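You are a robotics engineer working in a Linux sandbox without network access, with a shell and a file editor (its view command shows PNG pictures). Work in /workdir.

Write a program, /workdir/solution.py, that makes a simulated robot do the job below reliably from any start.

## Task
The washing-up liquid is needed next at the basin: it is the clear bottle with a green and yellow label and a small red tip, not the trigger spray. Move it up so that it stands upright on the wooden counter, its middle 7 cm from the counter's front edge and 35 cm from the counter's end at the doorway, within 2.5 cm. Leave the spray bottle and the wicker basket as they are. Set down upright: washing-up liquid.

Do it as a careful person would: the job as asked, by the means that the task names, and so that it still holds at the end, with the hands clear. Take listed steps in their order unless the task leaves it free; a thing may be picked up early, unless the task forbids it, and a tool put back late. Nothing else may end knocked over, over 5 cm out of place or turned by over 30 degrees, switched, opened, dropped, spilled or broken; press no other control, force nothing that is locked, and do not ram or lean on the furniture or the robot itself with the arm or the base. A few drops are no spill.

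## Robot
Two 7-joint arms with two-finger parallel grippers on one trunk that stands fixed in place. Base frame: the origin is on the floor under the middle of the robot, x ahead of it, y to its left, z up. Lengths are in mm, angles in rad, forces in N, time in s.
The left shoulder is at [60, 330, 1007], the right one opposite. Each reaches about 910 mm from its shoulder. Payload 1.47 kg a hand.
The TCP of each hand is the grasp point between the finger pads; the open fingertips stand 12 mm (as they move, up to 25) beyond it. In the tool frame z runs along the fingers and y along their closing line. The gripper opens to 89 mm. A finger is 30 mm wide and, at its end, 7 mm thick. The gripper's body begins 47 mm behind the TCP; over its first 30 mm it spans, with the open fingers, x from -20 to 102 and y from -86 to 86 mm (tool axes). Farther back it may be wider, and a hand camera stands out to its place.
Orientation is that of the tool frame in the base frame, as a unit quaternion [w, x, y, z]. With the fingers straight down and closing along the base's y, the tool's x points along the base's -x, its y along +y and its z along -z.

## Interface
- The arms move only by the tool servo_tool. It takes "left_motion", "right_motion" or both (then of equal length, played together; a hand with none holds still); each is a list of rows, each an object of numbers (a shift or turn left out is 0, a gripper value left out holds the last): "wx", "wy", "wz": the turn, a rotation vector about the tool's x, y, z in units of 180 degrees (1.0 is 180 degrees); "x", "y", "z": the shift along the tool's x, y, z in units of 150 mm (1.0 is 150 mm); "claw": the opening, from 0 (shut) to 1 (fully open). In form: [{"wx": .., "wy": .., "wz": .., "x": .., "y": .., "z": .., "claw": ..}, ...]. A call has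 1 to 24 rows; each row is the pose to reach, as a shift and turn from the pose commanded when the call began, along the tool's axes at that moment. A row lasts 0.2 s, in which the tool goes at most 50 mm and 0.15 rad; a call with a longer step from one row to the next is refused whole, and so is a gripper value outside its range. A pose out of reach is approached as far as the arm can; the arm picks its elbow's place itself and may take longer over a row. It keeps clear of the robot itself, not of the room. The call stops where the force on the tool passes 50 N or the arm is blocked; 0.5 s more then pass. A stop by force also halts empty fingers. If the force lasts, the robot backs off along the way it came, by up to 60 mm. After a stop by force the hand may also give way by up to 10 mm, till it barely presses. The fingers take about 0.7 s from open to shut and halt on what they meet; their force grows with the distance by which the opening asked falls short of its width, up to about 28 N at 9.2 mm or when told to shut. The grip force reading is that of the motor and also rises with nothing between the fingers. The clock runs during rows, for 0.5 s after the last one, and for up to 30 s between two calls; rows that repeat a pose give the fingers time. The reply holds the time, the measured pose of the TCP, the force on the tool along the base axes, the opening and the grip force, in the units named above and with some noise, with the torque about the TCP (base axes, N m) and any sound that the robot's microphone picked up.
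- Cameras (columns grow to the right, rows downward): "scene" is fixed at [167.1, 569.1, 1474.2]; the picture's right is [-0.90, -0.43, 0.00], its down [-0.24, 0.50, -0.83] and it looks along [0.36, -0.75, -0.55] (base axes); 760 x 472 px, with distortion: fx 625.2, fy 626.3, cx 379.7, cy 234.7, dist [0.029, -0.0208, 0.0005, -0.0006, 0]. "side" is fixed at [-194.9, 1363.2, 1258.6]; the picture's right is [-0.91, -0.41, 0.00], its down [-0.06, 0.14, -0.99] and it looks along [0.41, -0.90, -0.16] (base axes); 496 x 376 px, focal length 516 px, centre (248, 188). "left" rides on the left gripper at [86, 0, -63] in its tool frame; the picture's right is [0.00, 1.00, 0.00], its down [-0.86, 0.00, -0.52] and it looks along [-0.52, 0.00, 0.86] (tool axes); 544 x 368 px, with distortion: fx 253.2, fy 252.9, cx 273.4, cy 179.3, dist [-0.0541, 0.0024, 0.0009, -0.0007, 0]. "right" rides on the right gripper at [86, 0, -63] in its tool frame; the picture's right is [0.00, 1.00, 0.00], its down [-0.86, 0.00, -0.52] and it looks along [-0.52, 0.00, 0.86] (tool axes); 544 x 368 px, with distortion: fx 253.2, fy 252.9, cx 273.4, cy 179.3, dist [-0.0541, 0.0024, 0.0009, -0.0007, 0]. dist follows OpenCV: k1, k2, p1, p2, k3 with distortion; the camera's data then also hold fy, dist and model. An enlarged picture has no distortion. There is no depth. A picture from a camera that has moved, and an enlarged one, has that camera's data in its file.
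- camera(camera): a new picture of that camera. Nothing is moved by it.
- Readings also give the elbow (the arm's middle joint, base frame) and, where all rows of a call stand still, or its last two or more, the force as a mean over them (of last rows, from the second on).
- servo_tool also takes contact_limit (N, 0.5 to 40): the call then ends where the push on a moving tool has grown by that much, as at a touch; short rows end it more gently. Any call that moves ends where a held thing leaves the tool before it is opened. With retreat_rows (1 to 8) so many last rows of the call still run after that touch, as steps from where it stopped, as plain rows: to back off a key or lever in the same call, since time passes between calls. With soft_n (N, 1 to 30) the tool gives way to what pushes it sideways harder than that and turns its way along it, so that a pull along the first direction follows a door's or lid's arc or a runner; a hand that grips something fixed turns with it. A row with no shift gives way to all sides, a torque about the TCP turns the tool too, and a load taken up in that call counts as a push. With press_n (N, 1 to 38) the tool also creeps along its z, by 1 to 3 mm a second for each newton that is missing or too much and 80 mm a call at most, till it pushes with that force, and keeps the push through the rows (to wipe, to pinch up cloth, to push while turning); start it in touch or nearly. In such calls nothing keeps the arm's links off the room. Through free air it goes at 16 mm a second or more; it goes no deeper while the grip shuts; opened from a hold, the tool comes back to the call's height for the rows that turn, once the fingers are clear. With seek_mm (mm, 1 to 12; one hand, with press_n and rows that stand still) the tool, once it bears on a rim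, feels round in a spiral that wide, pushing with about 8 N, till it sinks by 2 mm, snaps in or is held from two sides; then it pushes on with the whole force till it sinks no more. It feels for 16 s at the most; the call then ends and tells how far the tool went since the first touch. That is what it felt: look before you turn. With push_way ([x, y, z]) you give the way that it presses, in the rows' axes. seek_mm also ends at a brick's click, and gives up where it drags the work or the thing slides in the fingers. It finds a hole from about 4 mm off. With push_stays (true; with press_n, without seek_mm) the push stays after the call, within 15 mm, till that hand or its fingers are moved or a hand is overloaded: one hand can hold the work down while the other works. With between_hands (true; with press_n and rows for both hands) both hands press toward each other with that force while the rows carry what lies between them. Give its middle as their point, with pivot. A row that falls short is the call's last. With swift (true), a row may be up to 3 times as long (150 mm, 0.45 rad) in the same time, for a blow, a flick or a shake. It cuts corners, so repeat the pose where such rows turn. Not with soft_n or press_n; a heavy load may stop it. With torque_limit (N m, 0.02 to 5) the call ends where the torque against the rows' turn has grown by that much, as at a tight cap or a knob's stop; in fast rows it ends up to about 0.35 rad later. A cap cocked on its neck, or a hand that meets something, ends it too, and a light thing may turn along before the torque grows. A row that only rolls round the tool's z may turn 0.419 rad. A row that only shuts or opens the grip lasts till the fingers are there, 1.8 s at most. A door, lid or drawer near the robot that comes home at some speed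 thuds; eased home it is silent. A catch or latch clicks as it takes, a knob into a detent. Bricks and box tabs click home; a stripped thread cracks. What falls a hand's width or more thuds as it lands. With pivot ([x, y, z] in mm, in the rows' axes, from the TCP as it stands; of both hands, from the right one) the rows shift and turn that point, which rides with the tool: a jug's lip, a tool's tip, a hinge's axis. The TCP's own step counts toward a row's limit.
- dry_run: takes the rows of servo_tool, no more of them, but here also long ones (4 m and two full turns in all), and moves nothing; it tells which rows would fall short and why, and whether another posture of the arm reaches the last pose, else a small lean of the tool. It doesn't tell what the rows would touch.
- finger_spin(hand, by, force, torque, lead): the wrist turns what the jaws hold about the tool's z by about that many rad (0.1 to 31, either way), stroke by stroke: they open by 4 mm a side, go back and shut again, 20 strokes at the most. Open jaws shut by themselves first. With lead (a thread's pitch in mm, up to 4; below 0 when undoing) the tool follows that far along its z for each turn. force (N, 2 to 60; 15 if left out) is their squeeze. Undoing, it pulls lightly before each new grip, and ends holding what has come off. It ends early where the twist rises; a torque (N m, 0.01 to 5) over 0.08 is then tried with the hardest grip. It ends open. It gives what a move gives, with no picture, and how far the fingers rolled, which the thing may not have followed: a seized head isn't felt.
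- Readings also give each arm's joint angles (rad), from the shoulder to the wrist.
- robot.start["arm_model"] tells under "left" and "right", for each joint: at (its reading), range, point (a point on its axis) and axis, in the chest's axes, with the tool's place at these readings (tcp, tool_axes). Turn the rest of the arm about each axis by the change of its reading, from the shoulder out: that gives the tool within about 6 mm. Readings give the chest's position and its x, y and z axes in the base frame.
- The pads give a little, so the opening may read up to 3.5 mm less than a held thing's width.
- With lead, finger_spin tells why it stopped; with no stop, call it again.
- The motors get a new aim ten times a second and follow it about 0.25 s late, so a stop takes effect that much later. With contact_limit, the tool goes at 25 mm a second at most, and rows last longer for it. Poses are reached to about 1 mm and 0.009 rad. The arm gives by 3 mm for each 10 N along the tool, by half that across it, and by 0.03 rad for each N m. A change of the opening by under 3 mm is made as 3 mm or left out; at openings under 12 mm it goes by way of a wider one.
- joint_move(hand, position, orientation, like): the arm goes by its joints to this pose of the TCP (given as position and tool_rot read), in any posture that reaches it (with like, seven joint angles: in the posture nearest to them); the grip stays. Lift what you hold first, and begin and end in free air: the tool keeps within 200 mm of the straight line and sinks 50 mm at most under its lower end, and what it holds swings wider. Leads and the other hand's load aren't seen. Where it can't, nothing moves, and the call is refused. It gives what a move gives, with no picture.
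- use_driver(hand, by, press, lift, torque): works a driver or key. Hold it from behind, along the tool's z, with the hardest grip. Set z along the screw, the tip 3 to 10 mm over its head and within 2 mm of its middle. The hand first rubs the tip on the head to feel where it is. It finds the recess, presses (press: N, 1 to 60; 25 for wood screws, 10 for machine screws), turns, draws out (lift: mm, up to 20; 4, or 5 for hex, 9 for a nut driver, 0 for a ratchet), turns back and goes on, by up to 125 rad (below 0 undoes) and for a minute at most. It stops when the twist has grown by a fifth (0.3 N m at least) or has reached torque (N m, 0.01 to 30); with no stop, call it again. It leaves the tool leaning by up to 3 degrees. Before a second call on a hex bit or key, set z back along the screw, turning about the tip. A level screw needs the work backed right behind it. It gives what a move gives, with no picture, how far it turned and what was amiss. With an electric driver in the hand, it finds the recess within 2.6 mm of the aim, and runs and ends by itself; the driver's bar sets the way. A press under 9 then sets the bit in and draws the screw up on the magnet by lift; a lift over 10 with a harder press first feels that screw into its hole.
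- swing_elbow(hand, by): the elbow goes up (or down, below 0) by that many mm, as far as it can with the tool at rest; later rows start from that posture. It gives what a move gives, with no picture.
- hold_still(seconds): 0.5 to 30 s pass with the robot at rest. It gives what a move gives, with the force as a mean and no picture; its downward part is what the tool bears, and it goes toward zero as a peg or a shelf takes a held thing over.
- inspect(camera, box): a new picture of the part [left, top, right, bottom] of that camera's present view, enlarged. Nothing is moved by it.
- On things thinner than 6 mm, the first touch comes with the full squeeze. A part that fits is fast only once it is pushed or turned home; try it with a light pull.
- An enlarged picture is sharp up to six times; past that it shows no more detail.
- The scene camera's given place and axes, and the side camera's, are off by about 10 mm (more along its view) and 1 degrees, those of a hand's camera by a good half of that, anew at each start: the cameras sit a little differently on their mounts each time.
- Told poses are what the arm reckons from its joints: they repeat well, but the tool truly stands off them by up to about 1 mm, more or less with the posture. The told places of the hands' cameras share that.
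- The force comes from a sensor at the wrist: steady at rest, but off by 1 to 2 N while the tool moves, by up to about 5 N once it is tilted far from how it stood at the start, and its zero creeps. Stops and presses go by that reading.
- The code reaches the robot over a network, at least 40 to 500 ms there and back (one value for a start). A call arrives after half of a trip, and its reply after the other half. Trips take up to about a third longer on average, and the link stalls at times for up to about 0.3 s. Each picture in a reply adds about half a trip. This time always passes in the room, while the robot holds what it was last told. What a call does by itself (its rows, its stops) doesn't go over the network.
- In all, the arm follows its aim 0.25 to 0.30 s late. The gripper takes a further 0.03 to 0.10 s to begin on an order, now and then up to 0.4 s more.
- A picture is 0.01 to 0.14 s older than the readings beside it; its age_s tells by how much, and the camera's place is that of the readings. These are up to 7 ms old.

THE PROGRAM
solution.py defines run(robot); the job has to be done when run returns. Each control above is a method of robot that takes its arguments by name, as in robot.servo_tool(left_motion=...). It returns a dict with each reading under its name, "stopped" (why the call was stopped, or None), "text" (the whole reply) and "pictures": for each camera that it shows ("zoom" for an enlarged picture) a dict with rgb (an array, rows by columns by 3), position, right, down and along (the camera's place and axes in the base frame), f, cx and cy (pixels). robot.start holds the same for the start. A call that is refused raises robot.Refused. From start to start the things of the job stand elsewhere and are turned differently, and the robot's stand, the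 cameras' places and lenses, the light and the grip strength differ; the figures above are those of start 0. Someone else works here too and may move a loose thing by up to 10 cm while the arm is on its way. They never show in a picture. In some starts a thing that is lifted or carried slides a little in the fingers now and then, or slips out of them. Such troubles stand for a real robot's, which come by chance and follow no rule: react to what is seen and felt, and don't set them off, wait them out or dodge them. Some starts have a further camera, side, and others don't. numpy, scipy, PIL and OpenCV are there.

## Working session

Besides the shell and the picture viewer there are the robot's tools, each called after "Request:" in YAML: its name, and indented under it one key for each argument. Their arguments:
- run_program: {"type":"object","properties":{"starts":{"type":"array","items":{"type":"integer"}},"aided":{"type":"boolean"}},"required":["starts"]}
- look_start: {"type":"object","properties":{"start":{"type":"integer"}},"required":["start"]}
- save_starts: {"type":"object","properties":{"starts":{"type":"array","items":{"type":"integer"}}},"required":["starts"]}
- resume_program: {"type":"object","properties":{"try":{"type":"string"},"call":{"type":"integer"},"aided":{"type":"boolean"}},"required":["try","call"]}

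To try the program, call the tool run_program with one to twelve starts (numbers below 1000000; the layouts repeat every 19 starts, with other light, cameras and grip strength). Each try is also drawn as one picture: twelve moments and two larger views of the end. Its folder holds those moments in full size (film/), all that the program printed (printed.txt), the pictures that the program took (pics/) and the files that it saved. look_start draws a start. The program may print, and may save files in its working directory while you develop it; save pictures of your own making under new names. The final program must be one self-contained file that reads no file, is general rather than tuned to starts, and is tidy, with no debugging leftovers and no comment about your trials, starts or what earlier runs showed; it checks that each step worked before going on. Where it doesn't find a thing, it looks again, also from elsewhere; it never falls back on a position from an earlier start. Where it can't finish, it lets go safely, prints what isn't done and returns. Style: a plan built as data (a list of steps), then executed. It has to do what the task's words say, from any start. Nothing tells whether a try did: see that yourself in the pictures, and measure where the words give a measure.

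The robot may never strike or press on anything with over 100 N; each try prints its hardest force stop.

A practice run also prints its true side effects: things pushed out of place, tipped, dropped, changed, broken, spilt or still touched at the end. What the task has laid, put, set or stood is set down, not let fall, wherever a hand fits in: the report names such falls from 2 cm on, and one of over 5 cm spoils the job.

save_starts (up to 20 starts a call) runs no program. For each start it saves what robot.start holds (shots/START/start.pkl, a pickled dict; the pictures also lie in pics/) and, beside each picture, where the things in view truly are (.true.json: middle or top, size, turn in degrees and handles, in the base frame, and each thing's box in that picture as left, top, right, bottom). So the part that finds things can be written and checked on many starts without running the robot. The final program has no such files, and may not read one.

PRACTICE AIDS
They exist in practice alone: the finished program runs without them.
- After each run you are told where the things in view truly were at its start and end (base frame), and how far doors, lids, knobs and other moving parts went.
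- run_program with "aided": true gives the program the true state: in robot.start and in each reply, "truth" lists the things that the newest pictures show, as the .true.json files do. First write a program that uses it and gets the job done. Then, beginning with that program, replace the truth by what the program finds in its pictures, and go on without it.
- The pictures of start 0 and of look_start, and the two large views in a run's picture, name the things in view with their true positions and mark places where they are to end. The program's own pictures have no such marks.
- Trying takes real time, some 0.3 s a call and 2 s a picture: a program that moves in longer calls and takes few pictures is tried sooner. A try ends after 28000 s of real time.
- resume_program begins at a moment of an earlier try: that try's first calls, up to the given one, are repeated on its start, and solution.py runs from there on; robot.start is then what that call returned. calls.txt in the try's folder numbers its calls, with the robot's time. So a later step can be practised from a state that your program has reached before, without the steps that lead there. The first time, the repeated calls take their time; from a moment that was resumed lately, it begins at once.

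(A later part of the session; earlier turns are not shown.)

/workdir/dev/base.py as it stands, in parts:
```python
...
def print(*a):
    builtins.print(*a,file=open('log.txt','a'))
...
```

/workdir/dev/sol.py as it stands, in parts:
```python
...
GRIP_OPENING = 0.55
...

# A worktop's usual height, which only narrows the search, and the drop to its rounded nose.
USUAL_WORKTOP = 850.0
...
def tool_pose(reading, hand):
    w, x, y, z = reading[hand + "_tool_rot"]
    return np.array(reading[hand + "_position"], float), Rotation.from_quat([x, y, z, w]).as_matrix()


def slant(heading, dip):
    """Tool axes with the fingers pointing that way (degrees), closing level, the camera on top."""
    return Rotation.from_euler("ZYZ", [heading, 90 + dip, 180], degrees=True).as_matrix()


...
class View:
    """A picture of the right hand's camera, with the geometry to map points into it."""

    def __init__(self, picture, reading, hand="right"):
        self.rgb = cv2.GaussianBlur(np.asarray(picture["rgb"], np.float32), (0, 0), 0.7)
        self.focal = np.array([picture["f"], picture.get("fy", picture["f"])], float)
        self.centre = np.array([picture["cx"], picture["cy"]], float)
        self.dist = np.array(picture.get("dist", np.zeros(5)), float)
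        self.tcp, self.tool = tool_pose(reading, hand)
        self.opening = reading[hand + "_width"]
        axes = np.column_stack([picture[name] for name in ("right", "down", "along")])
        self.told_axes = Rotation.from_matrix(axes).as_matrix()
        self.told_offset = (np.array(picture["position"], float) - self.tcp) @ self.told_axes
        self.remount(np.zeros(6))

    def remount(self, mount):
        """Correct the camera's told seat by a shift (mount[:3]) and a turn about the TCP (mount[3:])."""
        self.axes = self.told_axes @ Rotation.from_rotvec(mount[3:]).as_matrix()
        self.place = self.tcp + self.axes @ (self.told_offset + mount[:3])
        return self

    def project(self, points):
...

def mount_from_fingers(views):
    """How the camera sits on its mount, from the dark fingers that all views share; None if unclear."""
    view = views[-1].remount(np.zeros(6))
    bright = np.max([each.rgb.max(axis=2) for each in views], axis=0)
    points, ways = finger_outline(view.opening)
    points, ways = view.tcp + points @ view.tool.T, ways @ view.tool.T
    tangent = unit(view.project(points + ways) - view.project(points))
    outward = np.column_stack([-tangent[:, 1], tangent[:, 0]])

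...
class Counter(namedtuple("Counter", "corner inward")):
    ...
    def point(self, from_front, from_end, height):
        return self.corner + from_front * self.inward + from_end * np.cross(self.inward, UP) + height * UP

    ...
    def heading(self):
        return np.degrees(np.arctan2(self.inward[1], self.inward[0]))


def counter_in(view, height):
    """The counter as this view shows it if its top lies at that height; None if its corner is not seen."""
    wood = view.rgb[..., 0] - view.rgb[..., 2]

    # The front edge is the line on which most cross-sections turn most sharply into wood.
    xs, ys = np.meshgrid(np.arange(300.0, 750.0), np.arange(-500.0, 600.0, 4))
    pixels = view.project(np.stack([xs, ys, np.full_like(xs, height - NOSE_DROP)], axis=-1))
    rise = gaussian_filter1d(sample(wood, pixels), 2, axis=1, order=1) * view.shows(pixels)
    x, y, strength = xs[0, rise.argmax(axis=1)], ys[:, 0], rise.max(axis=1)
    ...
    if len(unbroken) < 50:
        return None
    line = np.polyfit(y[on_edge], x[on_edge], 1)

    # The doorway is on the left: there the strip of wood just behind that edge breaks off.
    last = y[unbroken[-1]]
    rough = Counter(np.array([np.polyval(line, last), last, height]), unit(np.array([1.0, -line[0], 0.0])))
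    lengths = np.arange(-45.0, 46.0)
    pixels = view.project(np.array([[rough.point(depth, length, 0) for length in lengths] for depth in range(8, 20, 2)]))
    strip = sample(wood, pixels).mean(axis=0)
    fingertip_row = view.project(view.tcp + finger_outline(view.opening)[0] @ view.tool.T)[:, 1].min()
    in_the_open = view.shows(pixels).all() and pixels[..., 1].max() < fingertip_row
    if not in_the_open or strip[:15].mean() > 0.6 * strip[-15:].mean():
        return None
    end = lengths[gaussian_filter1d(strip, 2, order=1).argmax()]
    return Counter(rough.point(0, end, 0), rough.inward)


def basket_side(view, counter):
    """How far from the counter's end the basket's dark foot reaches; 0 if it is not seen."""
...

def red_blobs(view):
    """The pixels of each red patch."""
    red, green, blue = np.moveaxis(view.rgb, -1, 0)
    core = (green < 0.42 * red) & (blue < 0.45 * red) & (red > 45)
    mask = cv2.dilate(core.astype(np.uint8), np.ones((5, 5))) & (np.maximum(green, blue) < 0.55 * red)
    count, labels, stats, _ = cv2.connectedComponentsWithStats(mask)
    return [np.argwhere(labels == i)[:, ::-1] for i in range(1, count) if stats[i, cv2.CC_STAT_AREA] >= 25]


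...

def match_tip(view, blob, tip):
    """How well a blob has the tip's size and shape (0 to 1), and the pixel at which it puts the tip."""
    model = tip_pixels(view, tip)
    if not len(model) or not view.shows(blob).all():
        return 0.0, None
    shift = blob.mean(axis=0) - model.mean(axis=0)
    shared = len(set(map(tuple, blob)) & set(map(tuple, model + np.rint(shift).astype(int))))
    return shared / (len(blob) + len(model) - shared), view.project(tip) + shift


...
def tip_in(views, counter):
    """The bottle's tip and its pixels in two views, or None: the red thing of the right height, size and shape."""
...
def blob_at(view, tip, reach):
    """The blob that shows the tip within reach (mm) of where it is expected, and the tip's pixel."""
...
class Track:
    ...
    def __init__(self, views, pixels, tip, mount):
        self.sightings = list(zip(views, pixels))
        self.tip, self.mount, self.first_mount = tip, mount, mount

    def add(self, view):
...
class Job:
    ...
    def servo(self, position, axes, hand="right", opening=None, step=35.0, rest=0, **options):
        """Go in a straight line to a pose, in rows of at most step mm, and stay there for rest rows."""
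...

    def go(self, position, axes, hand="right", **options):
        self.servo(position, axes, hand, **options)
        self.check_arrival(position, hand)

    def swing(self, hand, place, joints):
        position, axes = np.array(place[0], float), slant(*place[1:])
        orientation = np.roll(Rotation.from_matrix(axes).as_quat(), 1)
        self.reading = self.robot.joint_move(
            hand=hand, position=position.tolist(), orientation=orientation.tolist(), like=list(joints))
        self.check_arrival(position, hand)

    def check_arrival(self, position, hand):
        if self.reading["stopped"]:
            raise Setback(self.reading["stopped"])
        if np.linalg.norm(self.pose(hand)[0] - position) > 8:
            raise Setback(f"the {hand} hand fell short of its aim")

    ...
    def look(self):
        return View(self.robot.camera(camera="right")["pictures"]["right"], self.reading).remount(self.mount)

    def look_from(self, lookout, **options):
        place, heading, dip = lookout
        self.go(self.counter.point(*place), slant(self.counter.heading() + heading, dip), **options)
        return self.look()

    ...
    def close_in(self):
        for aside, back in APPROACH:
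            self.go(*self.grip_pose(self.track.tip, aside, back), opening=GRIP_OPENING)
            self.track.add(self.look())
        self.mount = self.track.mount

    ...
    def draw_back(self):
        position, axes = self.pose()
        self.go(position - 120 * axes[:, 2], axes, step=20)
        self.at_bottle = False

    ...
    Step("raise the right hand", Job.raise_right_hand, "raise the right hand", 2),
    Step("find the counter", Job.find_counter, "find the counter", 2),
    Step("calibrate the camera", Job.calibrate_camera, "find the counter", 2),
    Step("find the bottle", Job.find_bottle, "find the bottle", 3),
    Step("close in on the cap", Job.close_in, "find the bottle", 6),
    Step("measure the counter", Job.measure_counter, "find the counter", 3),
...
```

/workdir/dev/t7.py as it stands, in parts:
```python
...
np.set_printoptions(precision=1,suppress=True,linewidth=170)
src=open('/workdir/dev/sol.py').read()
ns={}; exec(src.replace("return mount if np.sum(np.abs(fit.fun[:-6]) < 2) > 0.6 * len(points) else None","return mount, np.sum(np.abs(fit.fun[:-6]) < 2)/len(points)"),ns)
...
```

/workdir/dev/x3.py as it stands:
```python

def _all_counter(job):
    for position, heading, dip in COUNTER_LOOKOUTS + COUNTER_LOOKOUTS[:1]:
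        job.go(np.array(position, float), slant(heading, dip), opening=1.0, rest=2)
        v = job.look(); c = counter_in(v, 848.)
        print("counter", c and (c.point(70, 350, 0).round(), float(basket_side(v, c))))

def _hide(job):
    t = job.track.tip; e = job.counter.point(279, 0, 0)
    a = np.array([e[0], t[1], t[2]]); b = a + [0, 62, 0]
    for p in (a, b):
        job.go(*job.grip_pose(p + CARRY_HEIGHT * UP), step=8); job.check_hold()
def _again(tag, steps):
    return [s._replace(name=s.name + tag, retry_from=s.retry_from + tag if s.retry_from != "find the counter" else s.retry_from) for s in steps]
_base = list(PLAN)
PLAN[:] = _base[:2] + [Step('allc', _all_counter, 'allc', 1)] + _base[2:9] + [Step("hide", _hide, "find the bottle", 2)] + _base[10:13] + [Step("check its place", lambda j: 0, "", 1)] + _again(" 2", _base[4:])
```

View /tmp/a.png

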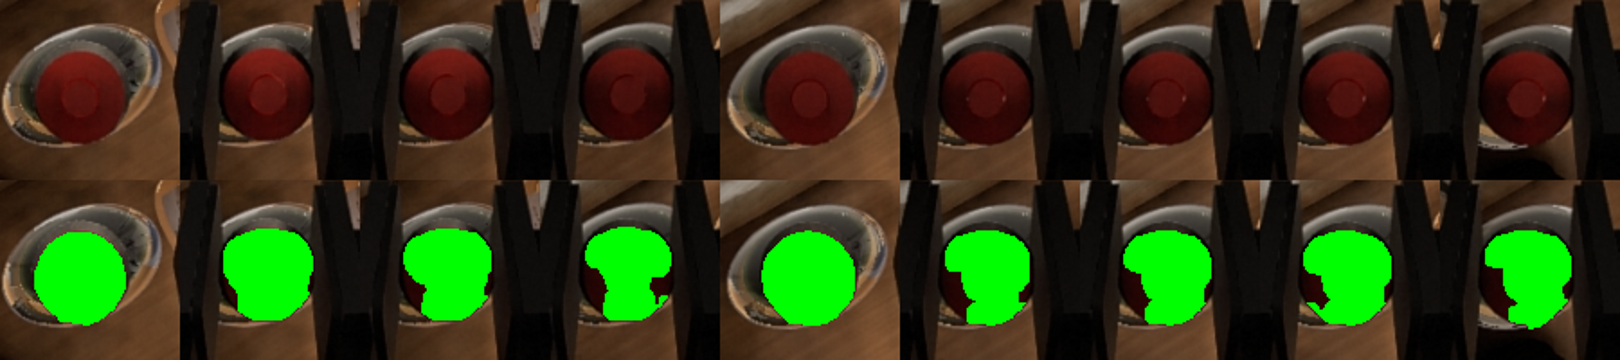

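```bash
cd /workdir && cat > dev/t9.py <<'E'
import sys; sys.path.insert(0,'/workdir/dev')
from sol import *
import pickle,glob
np.set_printoptions(precision=1,suppress=True,linewidth=200)
def blobs(view,floor):
    red, green, blue = np.moveaxis(view.rgb, -1, 0)
    core = (green < 0.42 * red) & (blue < 0.45 * red) & (red > floor)
    mask = cv2.dilate(core.astype(np.uint8), np.ones((5, 5))) & (np.maximum(green, blue) < 0.55 * red)
    count, labels, stats, _ = cv2.connectedComponentsWithStats(mask)
    return [np.argwhere(labels == i)[:, ::-1] for i in range(1, count) if stats[i, cv2.CC_STAT_AREA] >= 25]
for d in sorted(glob.glob('runs/01[1-5]*')):
    try: L=pickle.load(open(d+'/log.pkl','rb'))
    except Exception: continue
    out=[]
    V=[(e[0],View(e[2],e[3])) for e in L if e[3]['right_width']<28]
    if not V: continue
    for floor,hull in((45,0),(45,1),(30,0),(22,0),(30,1),(22,1)):
        sl=[]
        for k,v in V:
            B=blobs(v,floor); b=min(B,key=lambda b:np.linalg.norm(b.mean(0)-(277,268)))
            a=cv2.contourArea(cv2.convexHull(b)) if hull else len(b)
            if k.startswith('grip'): a0=a
            else: sl.append(92*(np.sqrt(a0/a)-1))
        out.append('%5.1f %4.1f'%(min(sl),max(sl)))
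    v=V[0][1]; b=min(blobs(v,45),key=lambda b:np.linalg.norm(b.mean(0)-(277,268)))
    print(d[5:].ljust(13),' | '.join(out),' col',v.rgb[b[:,1],b[:,0]].mean(0))
E
python3 dev/t9.py; ls dev
```

```text
011_start102   -0.8  1.8 |   0.0  1.6 |   0.3  0.8 |   0.5  1.0 |   0.5  1.2 |   0.5  1.2  col [79.  18.3 13.1]
011_start103   -1.1 -0.3 |  -1.1 -0.3 |  -0.4  0.2 |  -0.3  0.3 |  -0.4  0.5 |  -0.2  0.6  col [78.6 20.3 14.8]
011_start105   -0.2  0.0 |  -0.1  0.1 |   0.0  0.2 |   0.2  0.4 |  -0.1  0.2 |   0.2  0.3  col [83.7 21.6 15. ]
011_start107   -0.4  0.1 |  -0.2  0.3 |  -0.4  0.1 |  -0.4  0.1 |  -0.2  0.3 |  -0.2  0.3  col [111.2  29.7  21.1]
011_start109   -6.4  1.3 |  -4.6  0.1 |  -1.2  0.7 |  -0.0  0.4 |  -1.2  0.5 |  -0.1  0.4  col [66.  13.8  8.1]
011_start111   -0.1  0.3 |  -0.2  0.2 |   0.1  0.4 |   0.1  0.4 |   0.1  0.4 |   0.2  0.7  col [104.6  28.9  21.8]
011_start113   -0.3  0.1 |  -0.3  0.1 |  -0.2  0.1 |  -0.1  0.2 |  -0.3  0.2 |  -0.2  0.3  col [94.4 26.1 19.1]
011_start115    0.1  0.9 |   0.3  0.5 |  -0.1  0.4 |  -0.1  0.5 |  -0.0  0.6 |  -0.0  0.6  col [94.5 23.8 15.7]
011_start118   -0.3  0.0 |  -0.2  0.0 |   0.1  0.4 |   0.1  0.4 |   0.1  0.4 |   0.1  0.4  col [99.7 26.9 19.3]
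011_start123   -1.1  1.0 |  -1.2  0.8 |  -0.5  0.2 |  -0.4  0.1 |  -0.7  0.3 |  -0.6  0.0  col [84.6 19.9 11.9]
011_start124    0.2  0.9 |   0.2  0.9 |   0.3  1.0 |   0.3  1.0 |   0.2  1.0 |   0.3  1.0  col [106.1  29.1  19.1]
011_start131   -0.1  0.4 |  -0.1  0.5 |  -0.0  0.5 |  -0.0  0.5 |  -0.0  0.6 |  -0.0  0.6  col [104.8  27.9  17.4]
012_start107   -0.2  0.4 |  -0.1  0.4 |  -0.2  0.4 |  -0.2  0.4 |  -0.1  0.4 |  -0.1  0.4  col [125.5  34.8  24.9]
012_start109   -7.1  0.1 |  -5.1 -0.1 |  -1.1  0.1 |  -0.4  0.3 |  -0.9  0.2 |  -0.3  0.5  col [66.  13.6  8.1]
012_start131   -0.4  0.5 |  -0.2  0.8 |  -0.4  0.5 |  -0.4  0.5 |  -0.2  0.8 |  -0.2  0.8  col [118.5  32.9  20.8]
013_start108  -12.7  5.2 | -14.8  0.9 |  -0.8  0.6 |  -0.0  0.4 |  -0.3  0.3 |  -0.1  0.3  col [67.6 14.3 10.4]
013_start116   -0.1  0.3 |  -0.1  0.4 |  -0.3  0.4 |  -0.1  0.3 |  -0.5  0.6 |  -0.2  0.4  col [93.9 25.1 17. ]
014_start108   -7.5  4.1 |  -4.1  1.8 |  -3.0  1.0 |  -2.3  0.4 |  -2.8  0.6 |  -3.0  0.4  col [68.8 14.5 10.3]
015_start108   -8.0  7.0 |  -4.4  2.0 |  -0.8  0.5 |  -0.0  0.9 |  -0.3  1.4 |  -0.5  1.4  col [74.3 16.6 12.1]
015_start114    0.0  4.4 |   0.1  2.4 |  -0.0  0.6 |   0.1  0.4 |  -0.1  0.5 |   0.2  0.3  col [92.  22.7 14. ]
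base.py
brief.py
cal.pkl
e1.py
e2.py
e3.py
e4.py
e5.py
per.py
per2.py
sheet.py
sol.py
t1.py
t2.py
t3.py
t4.py
t5.py
t6.py
t7.py
t8.py
t9.py
tail.py
truecal.py
vis.py
x1.py
x2.py
x3.py
```

```bash
cd /workdir && cat > dev/t10.py <<'E'
import sys,re; sys.path.insert(0,'/workdir/dev')
import numpy as np, pickle,glob
np.set_printoptions(precision=2,suppress=True,linewidth=220)
src=open('/workdir/dev/sol.py').read()
NS={}
for floor in (45,22):
    ns={}; exec(src.replace("(red > 45)","(red > %d)"%floor),ns); NS[floor]=ns
for d in sorted(glob.glob('runs/01[1-5]*')):
    try: L=pickle.load(open(d+'/log.pkl','rb'))
    except Exception: continue
    row=[]
    for floor,ns in NS.items():
        V=[(e[0],ns['View'](e[2],e[3])) for e in L]
        cv=[v for k,v in V if k=='find the counter'][-1]
        m=ns['mount_from_fingers']([cv]+[v for k,v in V if k=='calibrate the camera'])
        c=ns['counter_in'](cv.remount(np.zeros(6)),850.)
        for k,v in V: v.remount(m)
        i0=[k for k,v in V].index('find the bottle')
        fb=[v for k,v in V[i0:i0+2]]
        f=ns['tip_in'](fb,c)
        if f is None: row.append('none'); continue
        T=ns['Track'](fb,f[1],f[0],m)
        try:
            ci=[v for k,v in V if k=='close in on the cap'][:4]
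            for v in ci: T.add(v)
        except Exception as e: row.append(repr(e)); continue
        iou=[max(ns['match_tip'](v.remount(T.mount),b,T.tip)[0] for b in ns['red_blobs'](v) if np.linalg.norm(b.mean(0)-v.project(T.tip))<25) for v in fb+ci]
        row.append('%s %s n%d'%(T.tip.round(1),np.array(iou)[[0,1,5]],max(len(ns['red_blobs'](v)) for v in fb)))
    print(d[5:].ljust(13),' | '.join(row))
E
python3 dev/t10.py
```

```text
011_start102  [ 600.4  -74.  1063.3] [0.85 0.89 0.97] n1 | [ 600.4  -74.  1063.3] [0.85 0.89 0.97] n11
011_start103  [ 711.3  -83.5 1060.9] [0.74 0.78 0.91] n2 | [ 711.3  -83.5 1060.9] [0.74 0.78 0.91] n10
011_start105  [ 673.   -77.2 1061. ] [0.74 0.84 0.95] n3 | [ 673.   -77.2 1061. ] [0.74 0.84 0.95] n9
011_start107  [ 640.2  -20.4 1064.6] [0.79 0.86 0.94] n10 | [ 640.2  -20.4 1064.6] [0.79 0.86 0.94] n17
011_start109  [ 707.1 -128.4 1061.8] [0.75 0.79 0.93] n1 | [ 707.1 -128.4 1061.8] [0.75 0.79 0.93] n9
011_start111  [ 691.5  -90.7 1063.7] [0.71 0.76 0.95] n3 | [ 691.5  -90.7 1063.7] [0.71 0.76 0.95] n12
011_start113  [ 610.  -127.4 1061.7] [0.81 0.9  0.94] n1 | [ 610.  -127.4 1061.7] [0.81 0.9  0.94] n4
011_start115  [ 648.3  -25.9 1062.8] [0.81 0.87 0.97] n8 | [ 648.3  -25.9 1062.8] [0.81 0.87 0.97] n17
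011_start118  [ 641.5  -30.2 1061.4] [0.68 0.85 0.95] n2 | [ 641.5  -30.2 1061.4] [0.68 0.85 0.95] n11
011_start123  [ 694.6 -117.  1064.7] [0.74 0.85 0.95] n5 | [ 694.6 -117.  1064.7] [0.74 0.85 0.95] n12
011_start124  [ 672.8  -76.3 1062.3] [0.74 0.8  0.96] n7 | [ 672.8  -76.3 1062.3] [0.74 0.8  0.96] n13
011_start131  [ 643.1  -78.8 1064.1] [0.77 0.85 0.97] n7 | [ 643.1  -78.8 1064.1] [0.77 0.85 0.97] n15
012_start107  [ 639.5  -21.4 1062. ] [0.81 0.89 0.98] n11 | [ 639.5  -21.4 1062. ] [0.81 0.89 0.98] n20
012_start109  [ 706.9 -128.9 1061.7] [0.75 0.79 0.89] n1 | [ 706.9 -128.9 1061.7] [0.74 0.79 0.88] n11
012_start131  [ 642.3  -79.4 1062.5] [0.76 0.83 0.95] n8 | [ 642.3  -79.4 1062.5] [0.76 0.83 0.95] n12
013_start108  [ 732.8  -81.3 1064.2] [0.74 0.77 0.95] n2 | [ 732.8  -81.3 1064.2] [0.74 0.77 0.95] n9
013_start116  [ 755.2 -131.  1059.7] [0.68 0.74 0.94] n4 | [ 755.2 -131.  1059.7] [0.68 0.74 0.94] n8
014_start108  [ 732.6  -81.3 1064.5] [0.73 0.77 0.95] n2 | [ 732.6  -81.3 1064.5] [0.73 0.77 0.95] n8
015_start108  [ 732.6  -81.7 1063.9] [0.76 0.76 0.95] n2 | [ 732.6  -81.7 1063.9] [0.76 0.76 0.95] n12
015_start114  [ 613.7  -45.5 1063.6] [0.82 0.88 0.96] n6 | [ 613.7  -45.5 1063.6] [0.82 0.88 0.96] n16
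```

```bash
cd /workdir && cp dev/sol.py dev/sol_prev.py && python3 - <<'E'
p='dev/sol.py'; s=open(p).read()
def rep(a,b):
    global s
    assert s.count(a)==1,(a,s.count(a)); s=s.replace(a,b)
rep("(red > 45)","(red > 30)")
rep('''def __init__(self, picture, reading, hand="right"):''','''def __init__(self, picture, reading):''')
rep('''self.tcp, self.tool = tool_pose(reading, hand)
        self.opening = reading[hand + "_width"]''','''self.tcp, self.tool = tool_pose(reading, "right")
        self.opening = reading["right_width"]''')
rep('''    def go(self, position, axes, hand="right", **options):
        self.servo(position, axes, hand, **options)
        self.check_arrival(position, hand)
''','''    def go(self, position, axes, hand="right", leeway=LEEWAY, **options):
        self.servo(position, axes, hand, **options)
        self.check_arrival(position, hand, leeway)
''')
rep('''like=list(joints))
        self.check_arrival(position, hand)
''','''like=list(joints))
        self.check_arrival(position, hand, LEEWAY)
''')
rep("def check_arrival(self, position, hand):","def check_arrival(self, position, hand, leeway):")
rep("- position) > 8:","- position) > leeway:")
rep('''slant(self.counter.heading() + heading, dip), **options)
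        return self.look()''','''slant(self.counter.heading() + heading, dip), leeway=VIEW_LEEWAY, **options)
        return self.look()''')
rep("aside, back), opening=GRIP_OPENING)","aside, back), leeway=VIEW_LEEWAY, opening=GRIP_OPENING)")
rep("self.go(position - 120 * axes[:, 2], axes, step=20)","self.go(position - 120 * axes[:, 2], axes, leeway=VIEW_LEEWAY, step=20)")
rep('''# A worktop's usual height''','''# How far the hand may fall short of its aim: at work, and where it only looks or gets clear.
LEEWAY = 8.0
VIEW_LEEWAY = 40.0

# A worktop's usual height''')
open(p,'w').write(s)
E
grep -n -B3 '!!' runs/015_start114/log.txt | cut -c1-200 | head -12; awk 'length>120' dev/sol.py; python3 -m pyflakes dev/sol.py; cat dev/sol.py dev/x3.py dev/tail.py > solution.py; python3 -c "import ast;ast.parse(open('solution.py').read())"
```

```text
65-close in on the cap 2
66-    servo 60.7 [648.1, 46.0, 1148.3] F [-0.1, -0.2, 0.2] T [0.08, 0.0, 0.04] w 48.9 el [175.9, -125.1, 1189.0]   [([756.0, 13.0, 1047.0], 83.0, 0)]
67-    servo 62.0 [675.3, 60.3, 1131.8] F [0.4, -0.3, 0.1] T [0.08, 0.03, 0.04] w 48.9 el [252.1, -133.9, 1121.9]   [([756.0, 13.0, 1047.0], 83.0, 0)]
68:!! Setback('the right hand fell short of its aim')
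--
74-close in on the cap 2
75-    servo 68.3 [651.8, 46.6, 1146.2] F [0.4, -0.1, 0.0] T [0.06, 0.03, 0.02] w 48.9 el [177.9, -121.9, 1185.3]   [([756.0, 13.0, 1047.0], 83.0, 0)]
76-    servo 69.7 [677.1, 59.9, 1131.0] F [0.8, 0.1, -0.2] T [0.0, 0.02, -0.03] w 48.9 el [241.1, -129.9, 1132.9]   [([756.0, 13.0, 1047.0], 83.0, 0)]
77:!! Setback('the right hand fell short of its aim')
--
83-close in on the cap 2
84-    servo 76.5 [652.0, 45.1, 1143.4] F [0.0, -0.1, -0.4] T [0.04, -0.05, 0.04] w 48.9 el [179.2, -122.8, 1183.8]   [([756.0, 13.0, 1047.0], 83.0, 0)]
    pixels = view.project(np.array([[rough.point(depth, length, 0) for length in lengths] for depth in range(8, 20, 2)]))
python3.13: No module named pyflakes
```

Request:
run_program:
  starts: [114,108]
  aided: true

```text
start 114: the program ran to its end; ended at 122 s after 120 calls; force stops 0; side effects: none; picture: runs/016_start114/film.png
truly, at the start (base frame, mm): washing-up liquid bottle middle [614.0, -46.0, 944.0], turned 84.0 degrees; washing-up liquid cap middle [614.0, -46.0, 1047.0], turned 84.0 degrees; lined wicker basket middle [607.0, 124.0, 948.0], turned -180.0 degrees; thin toilet roll middle [567.0, 124.0, 908.0], turned -130.0 degrees; purple toilet roll pack middle [607.0, 122.0, 928.0]; thin toilet roll middle [647.0, 124.0, 908.0], turned 180.0 degrees; heater cord middle [204.0, -498.0, 1340.0]; red spray trigger middle [753.0, -110.0, 1068.0], turned to -0.0 degrees (shut 0.0, open 22.0); hot tap knob middle [726.0, -383.0, 1096.0], turned to 0.0 degrees (shut 0.0, open 90.0); blue tap lever middle [749.0, -354.0, 1248.0], turned to 0.0 degrees (shut 0.0, open 90.0)
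truly, at the end (base frame, mm): washing-up liquid bottle middle [547.0, -77.0, 944.0], turned 84.0 degrees; washing-up liquid cap middle [547.0, -77.0, 1047.0], turned 84.0 degrees; lined wicker basket middle [607.0, 124.0, 948.0], turned -180.0 degrees; purple toilet roll pack middle [607.0, 122.0, 928.0]; thin toilet roll middle [567.0, 124.0, 908.0], turned -130.0 degrees; thin toilet roll middle [647.0, 124.0, 908.0], turned 180.0 degrees; red spray trigger middle [753.0, -110.0, 1068.0], turned to -0.0 degrees (shut 0.0, open 22.0); glass cleaner spray middle [714.0, -110.0, 978.0], turned -180.0 degrees
truly, parts that move: red spray trigger turns from 0 (shut) to 22 (open) degrees: -0 at the start, -0 to -0 on the way, -0 at the end; hot tap knob turns from 0 (shut) to 90 (open) degrees: 0 at the start, 0 to 0 on the way, 0 at the end; blue tap lever turns from 0 (shut) to 90 (open) degrees: 0 at the start, 0 to 0 on the way, 0 at the end; hand soap pump slides from 0 (shut) to 12 (open) mm: -0 at the start, -0 to -0 on the way, -0 at the end
counter (array([548., -82., 848.]), 227.0)
counter (array([547., -82., 848.]), 227.0)
counter (array([548., -81., 848.]), 227.0)
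counter (array([548., -82., 848.]), 226.0)
The washing-up liquid stands at its place.

start 108: the program ran to its end; ended at 175 s after 123 calls; force stops 0; side effects: none; picture: runs/016_start108/film.png
truly, at the start (base frame, mm): washing-up liquid bottle middle [733.0, -81.0, 944.0], turned 82.0 degrees; thin toilet roll middle [567.0, 74.0, 908.0], turned -130.0 degrees; lined wicker basket middle [607.0, 74.0, 948.0], turned 180.0 degrees; purple toilet roll pack middle [607.0, 71.0, 928.0]; thin toilet roll middle [647.0, 74.0, 908.0], turned 180.0 degrees; washing-up liquid cap middle [733.0, -81.0, 1047.0], turned 82.0 degrees; heater cord middle [204.0, -548.0, 1340.0]; red spray trigger middle [753.0, -160.0, 1068.0], turned to -0.0 degrees (shut 0.0, open 22.0); glass cleaner spray middle [713.0, -160.0, 978.0], turned 180.0 degrees
truly, at the end (base frame, mm): washing-up liquid bottle middle [549.0, -129.0, 944.0], turned 82.0 degrees; vanity top top [630.0, 0.0, 848.0], turned 180.0 degrees; washing-up liquid cap middle [549.0, -129.0, 1047.0], turned 82.0 degrees; lined wicker basket middle [607.0, 74.0, 948.0], turned 180.0 degrees; purple toilet roll pack middle [607.0, 71.0, 928.0]; thin toilet roll middle [567.0, 74.0, 908.0], turned -130.0 degrees; thin toilet roll middle [647.0, 74.0, 908.0], turned 180.0 degrees; red spray trigger middle [753.0, -160.0, 1068.0], turned to -0.0 degrees (shut 0.0, open 22.0); glass cleaner spray middle [713.0, -160.0, 978.0], turned 180.0 degrees
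truly, parts that move: red spray trigger turns from 0 (shut) to 22 (open) degrees: -0 at the start, -0 to -0 on the way, -0 at the end; hot tap knob turns from 0 (shut) to 90 (open) degrees: 0 at the start, 0 to 0 on the way, 0 at the end
counter (array([ 549., -134.,  848.]), 226.0)
counter (array([ 549., -134.,  848.]), 226.0)
counter (array([ 549., -134.,  848.]), 225.0)
counter (array([ 549., -134.,  848.]), 225.0)
The washing-up liquid stands at its place.
```

```bash
cd /workdir && python3 - <<'E'
p='dev/sol.py'; s=open(p).read()
a="""    pixels = view.project(np.array([[rough.point(depth, length, 0) for length in lengths] for depth in range(8, 20, 2)]))
"""
b="""    points = np.array([[rough.point(depth, length, 0) for length in lengths] for depth in range(8, 20, 2)])
    pixels = view.project(points)
"""
assert s.count(a)==1; open(p,'w').write(s.replace(a,b))
E
python3 - <<'E'
import ast,re,sys,pickle,copy,warnings
sys.path.insert(0,'/workdir/dev')
s=open('/workdir/dev/sol.py').read(); t=ast.parse(s)
names=set()
for n in ast.walk(t):
    if isinstance(n,(ast.FunctionDef,ast.ClassDef)): names.add(n.name)
    elif isinstance(n,ast.alias): names.add(n.asname or n.name)
    elif isinstance(n,ast.Name) and isinstance(n.ctx,ast.Store): names.add(n.id)
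    elif isinstance(n,ast.Attribute) and isinstance(n.ctx,ast.Store): names.add(n.attr)
print('used once:',[n for n in names if len(re.findall(r'\b%s\b'%n,s))<2])
from sol import *
L=pickle.load(open('/workdir/runs/016_start108/log.pkl','rb'))
rng=np.random.default_rng(0)
def mk(e,kind):
    p=dict(e[2]); im=np.array(p['rgb'])
    p['rgb']={'black':im*0,'white':im*0+255,'noise':rng.integers(0,255,im.shape).astype(np.uint8),'red':im*0+np.array([200,20,20],np.uint8),'flip':im[::-1].copy()}[kind]
    return View(p,e[3])
c=counter_in(View(L[0][2],L[0][3]),850.)
fb=[e for e in L if e[0]=='find the bottle'][:2]
import time
for kind in('black','white','noise','red','flip'):
    t0=time.time()
    out=[counter_in(mk(L[0],kind),850.), basket_side(mk(L[0],kind),c), mount_from_fingers([mk(e,kind) for e in L[:3]]), tip_in([mk(e,kind) for e in fb],c)]
    try: blob_at(mk(fb[0],kind),np.array([733,-81,1062.]),10); out.append('found')
    except Setback: out.append('setback')
    print(kind,[o if o is None or np.isscalar(o) else 'some' for o in out],round(time.time()-t0,1),'s')
E
cp dev/sol.py solution.py; grep -n "truth\|open(\|pickle" solution.py
```

```text
used once: ['run']
black [None, 0.0, None, None, 'setback'] 0.5 s
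white [None, 0.0, None, None, 'setback'] 0.4 s
noise [None, 0.0, None, None, 'setback'] 0.4 s
red [None, 0.0, None, None, 'setback'] 0.3 s
flip [None, np.float64(287.0), None, None, 'setback'] 0.3 s
```

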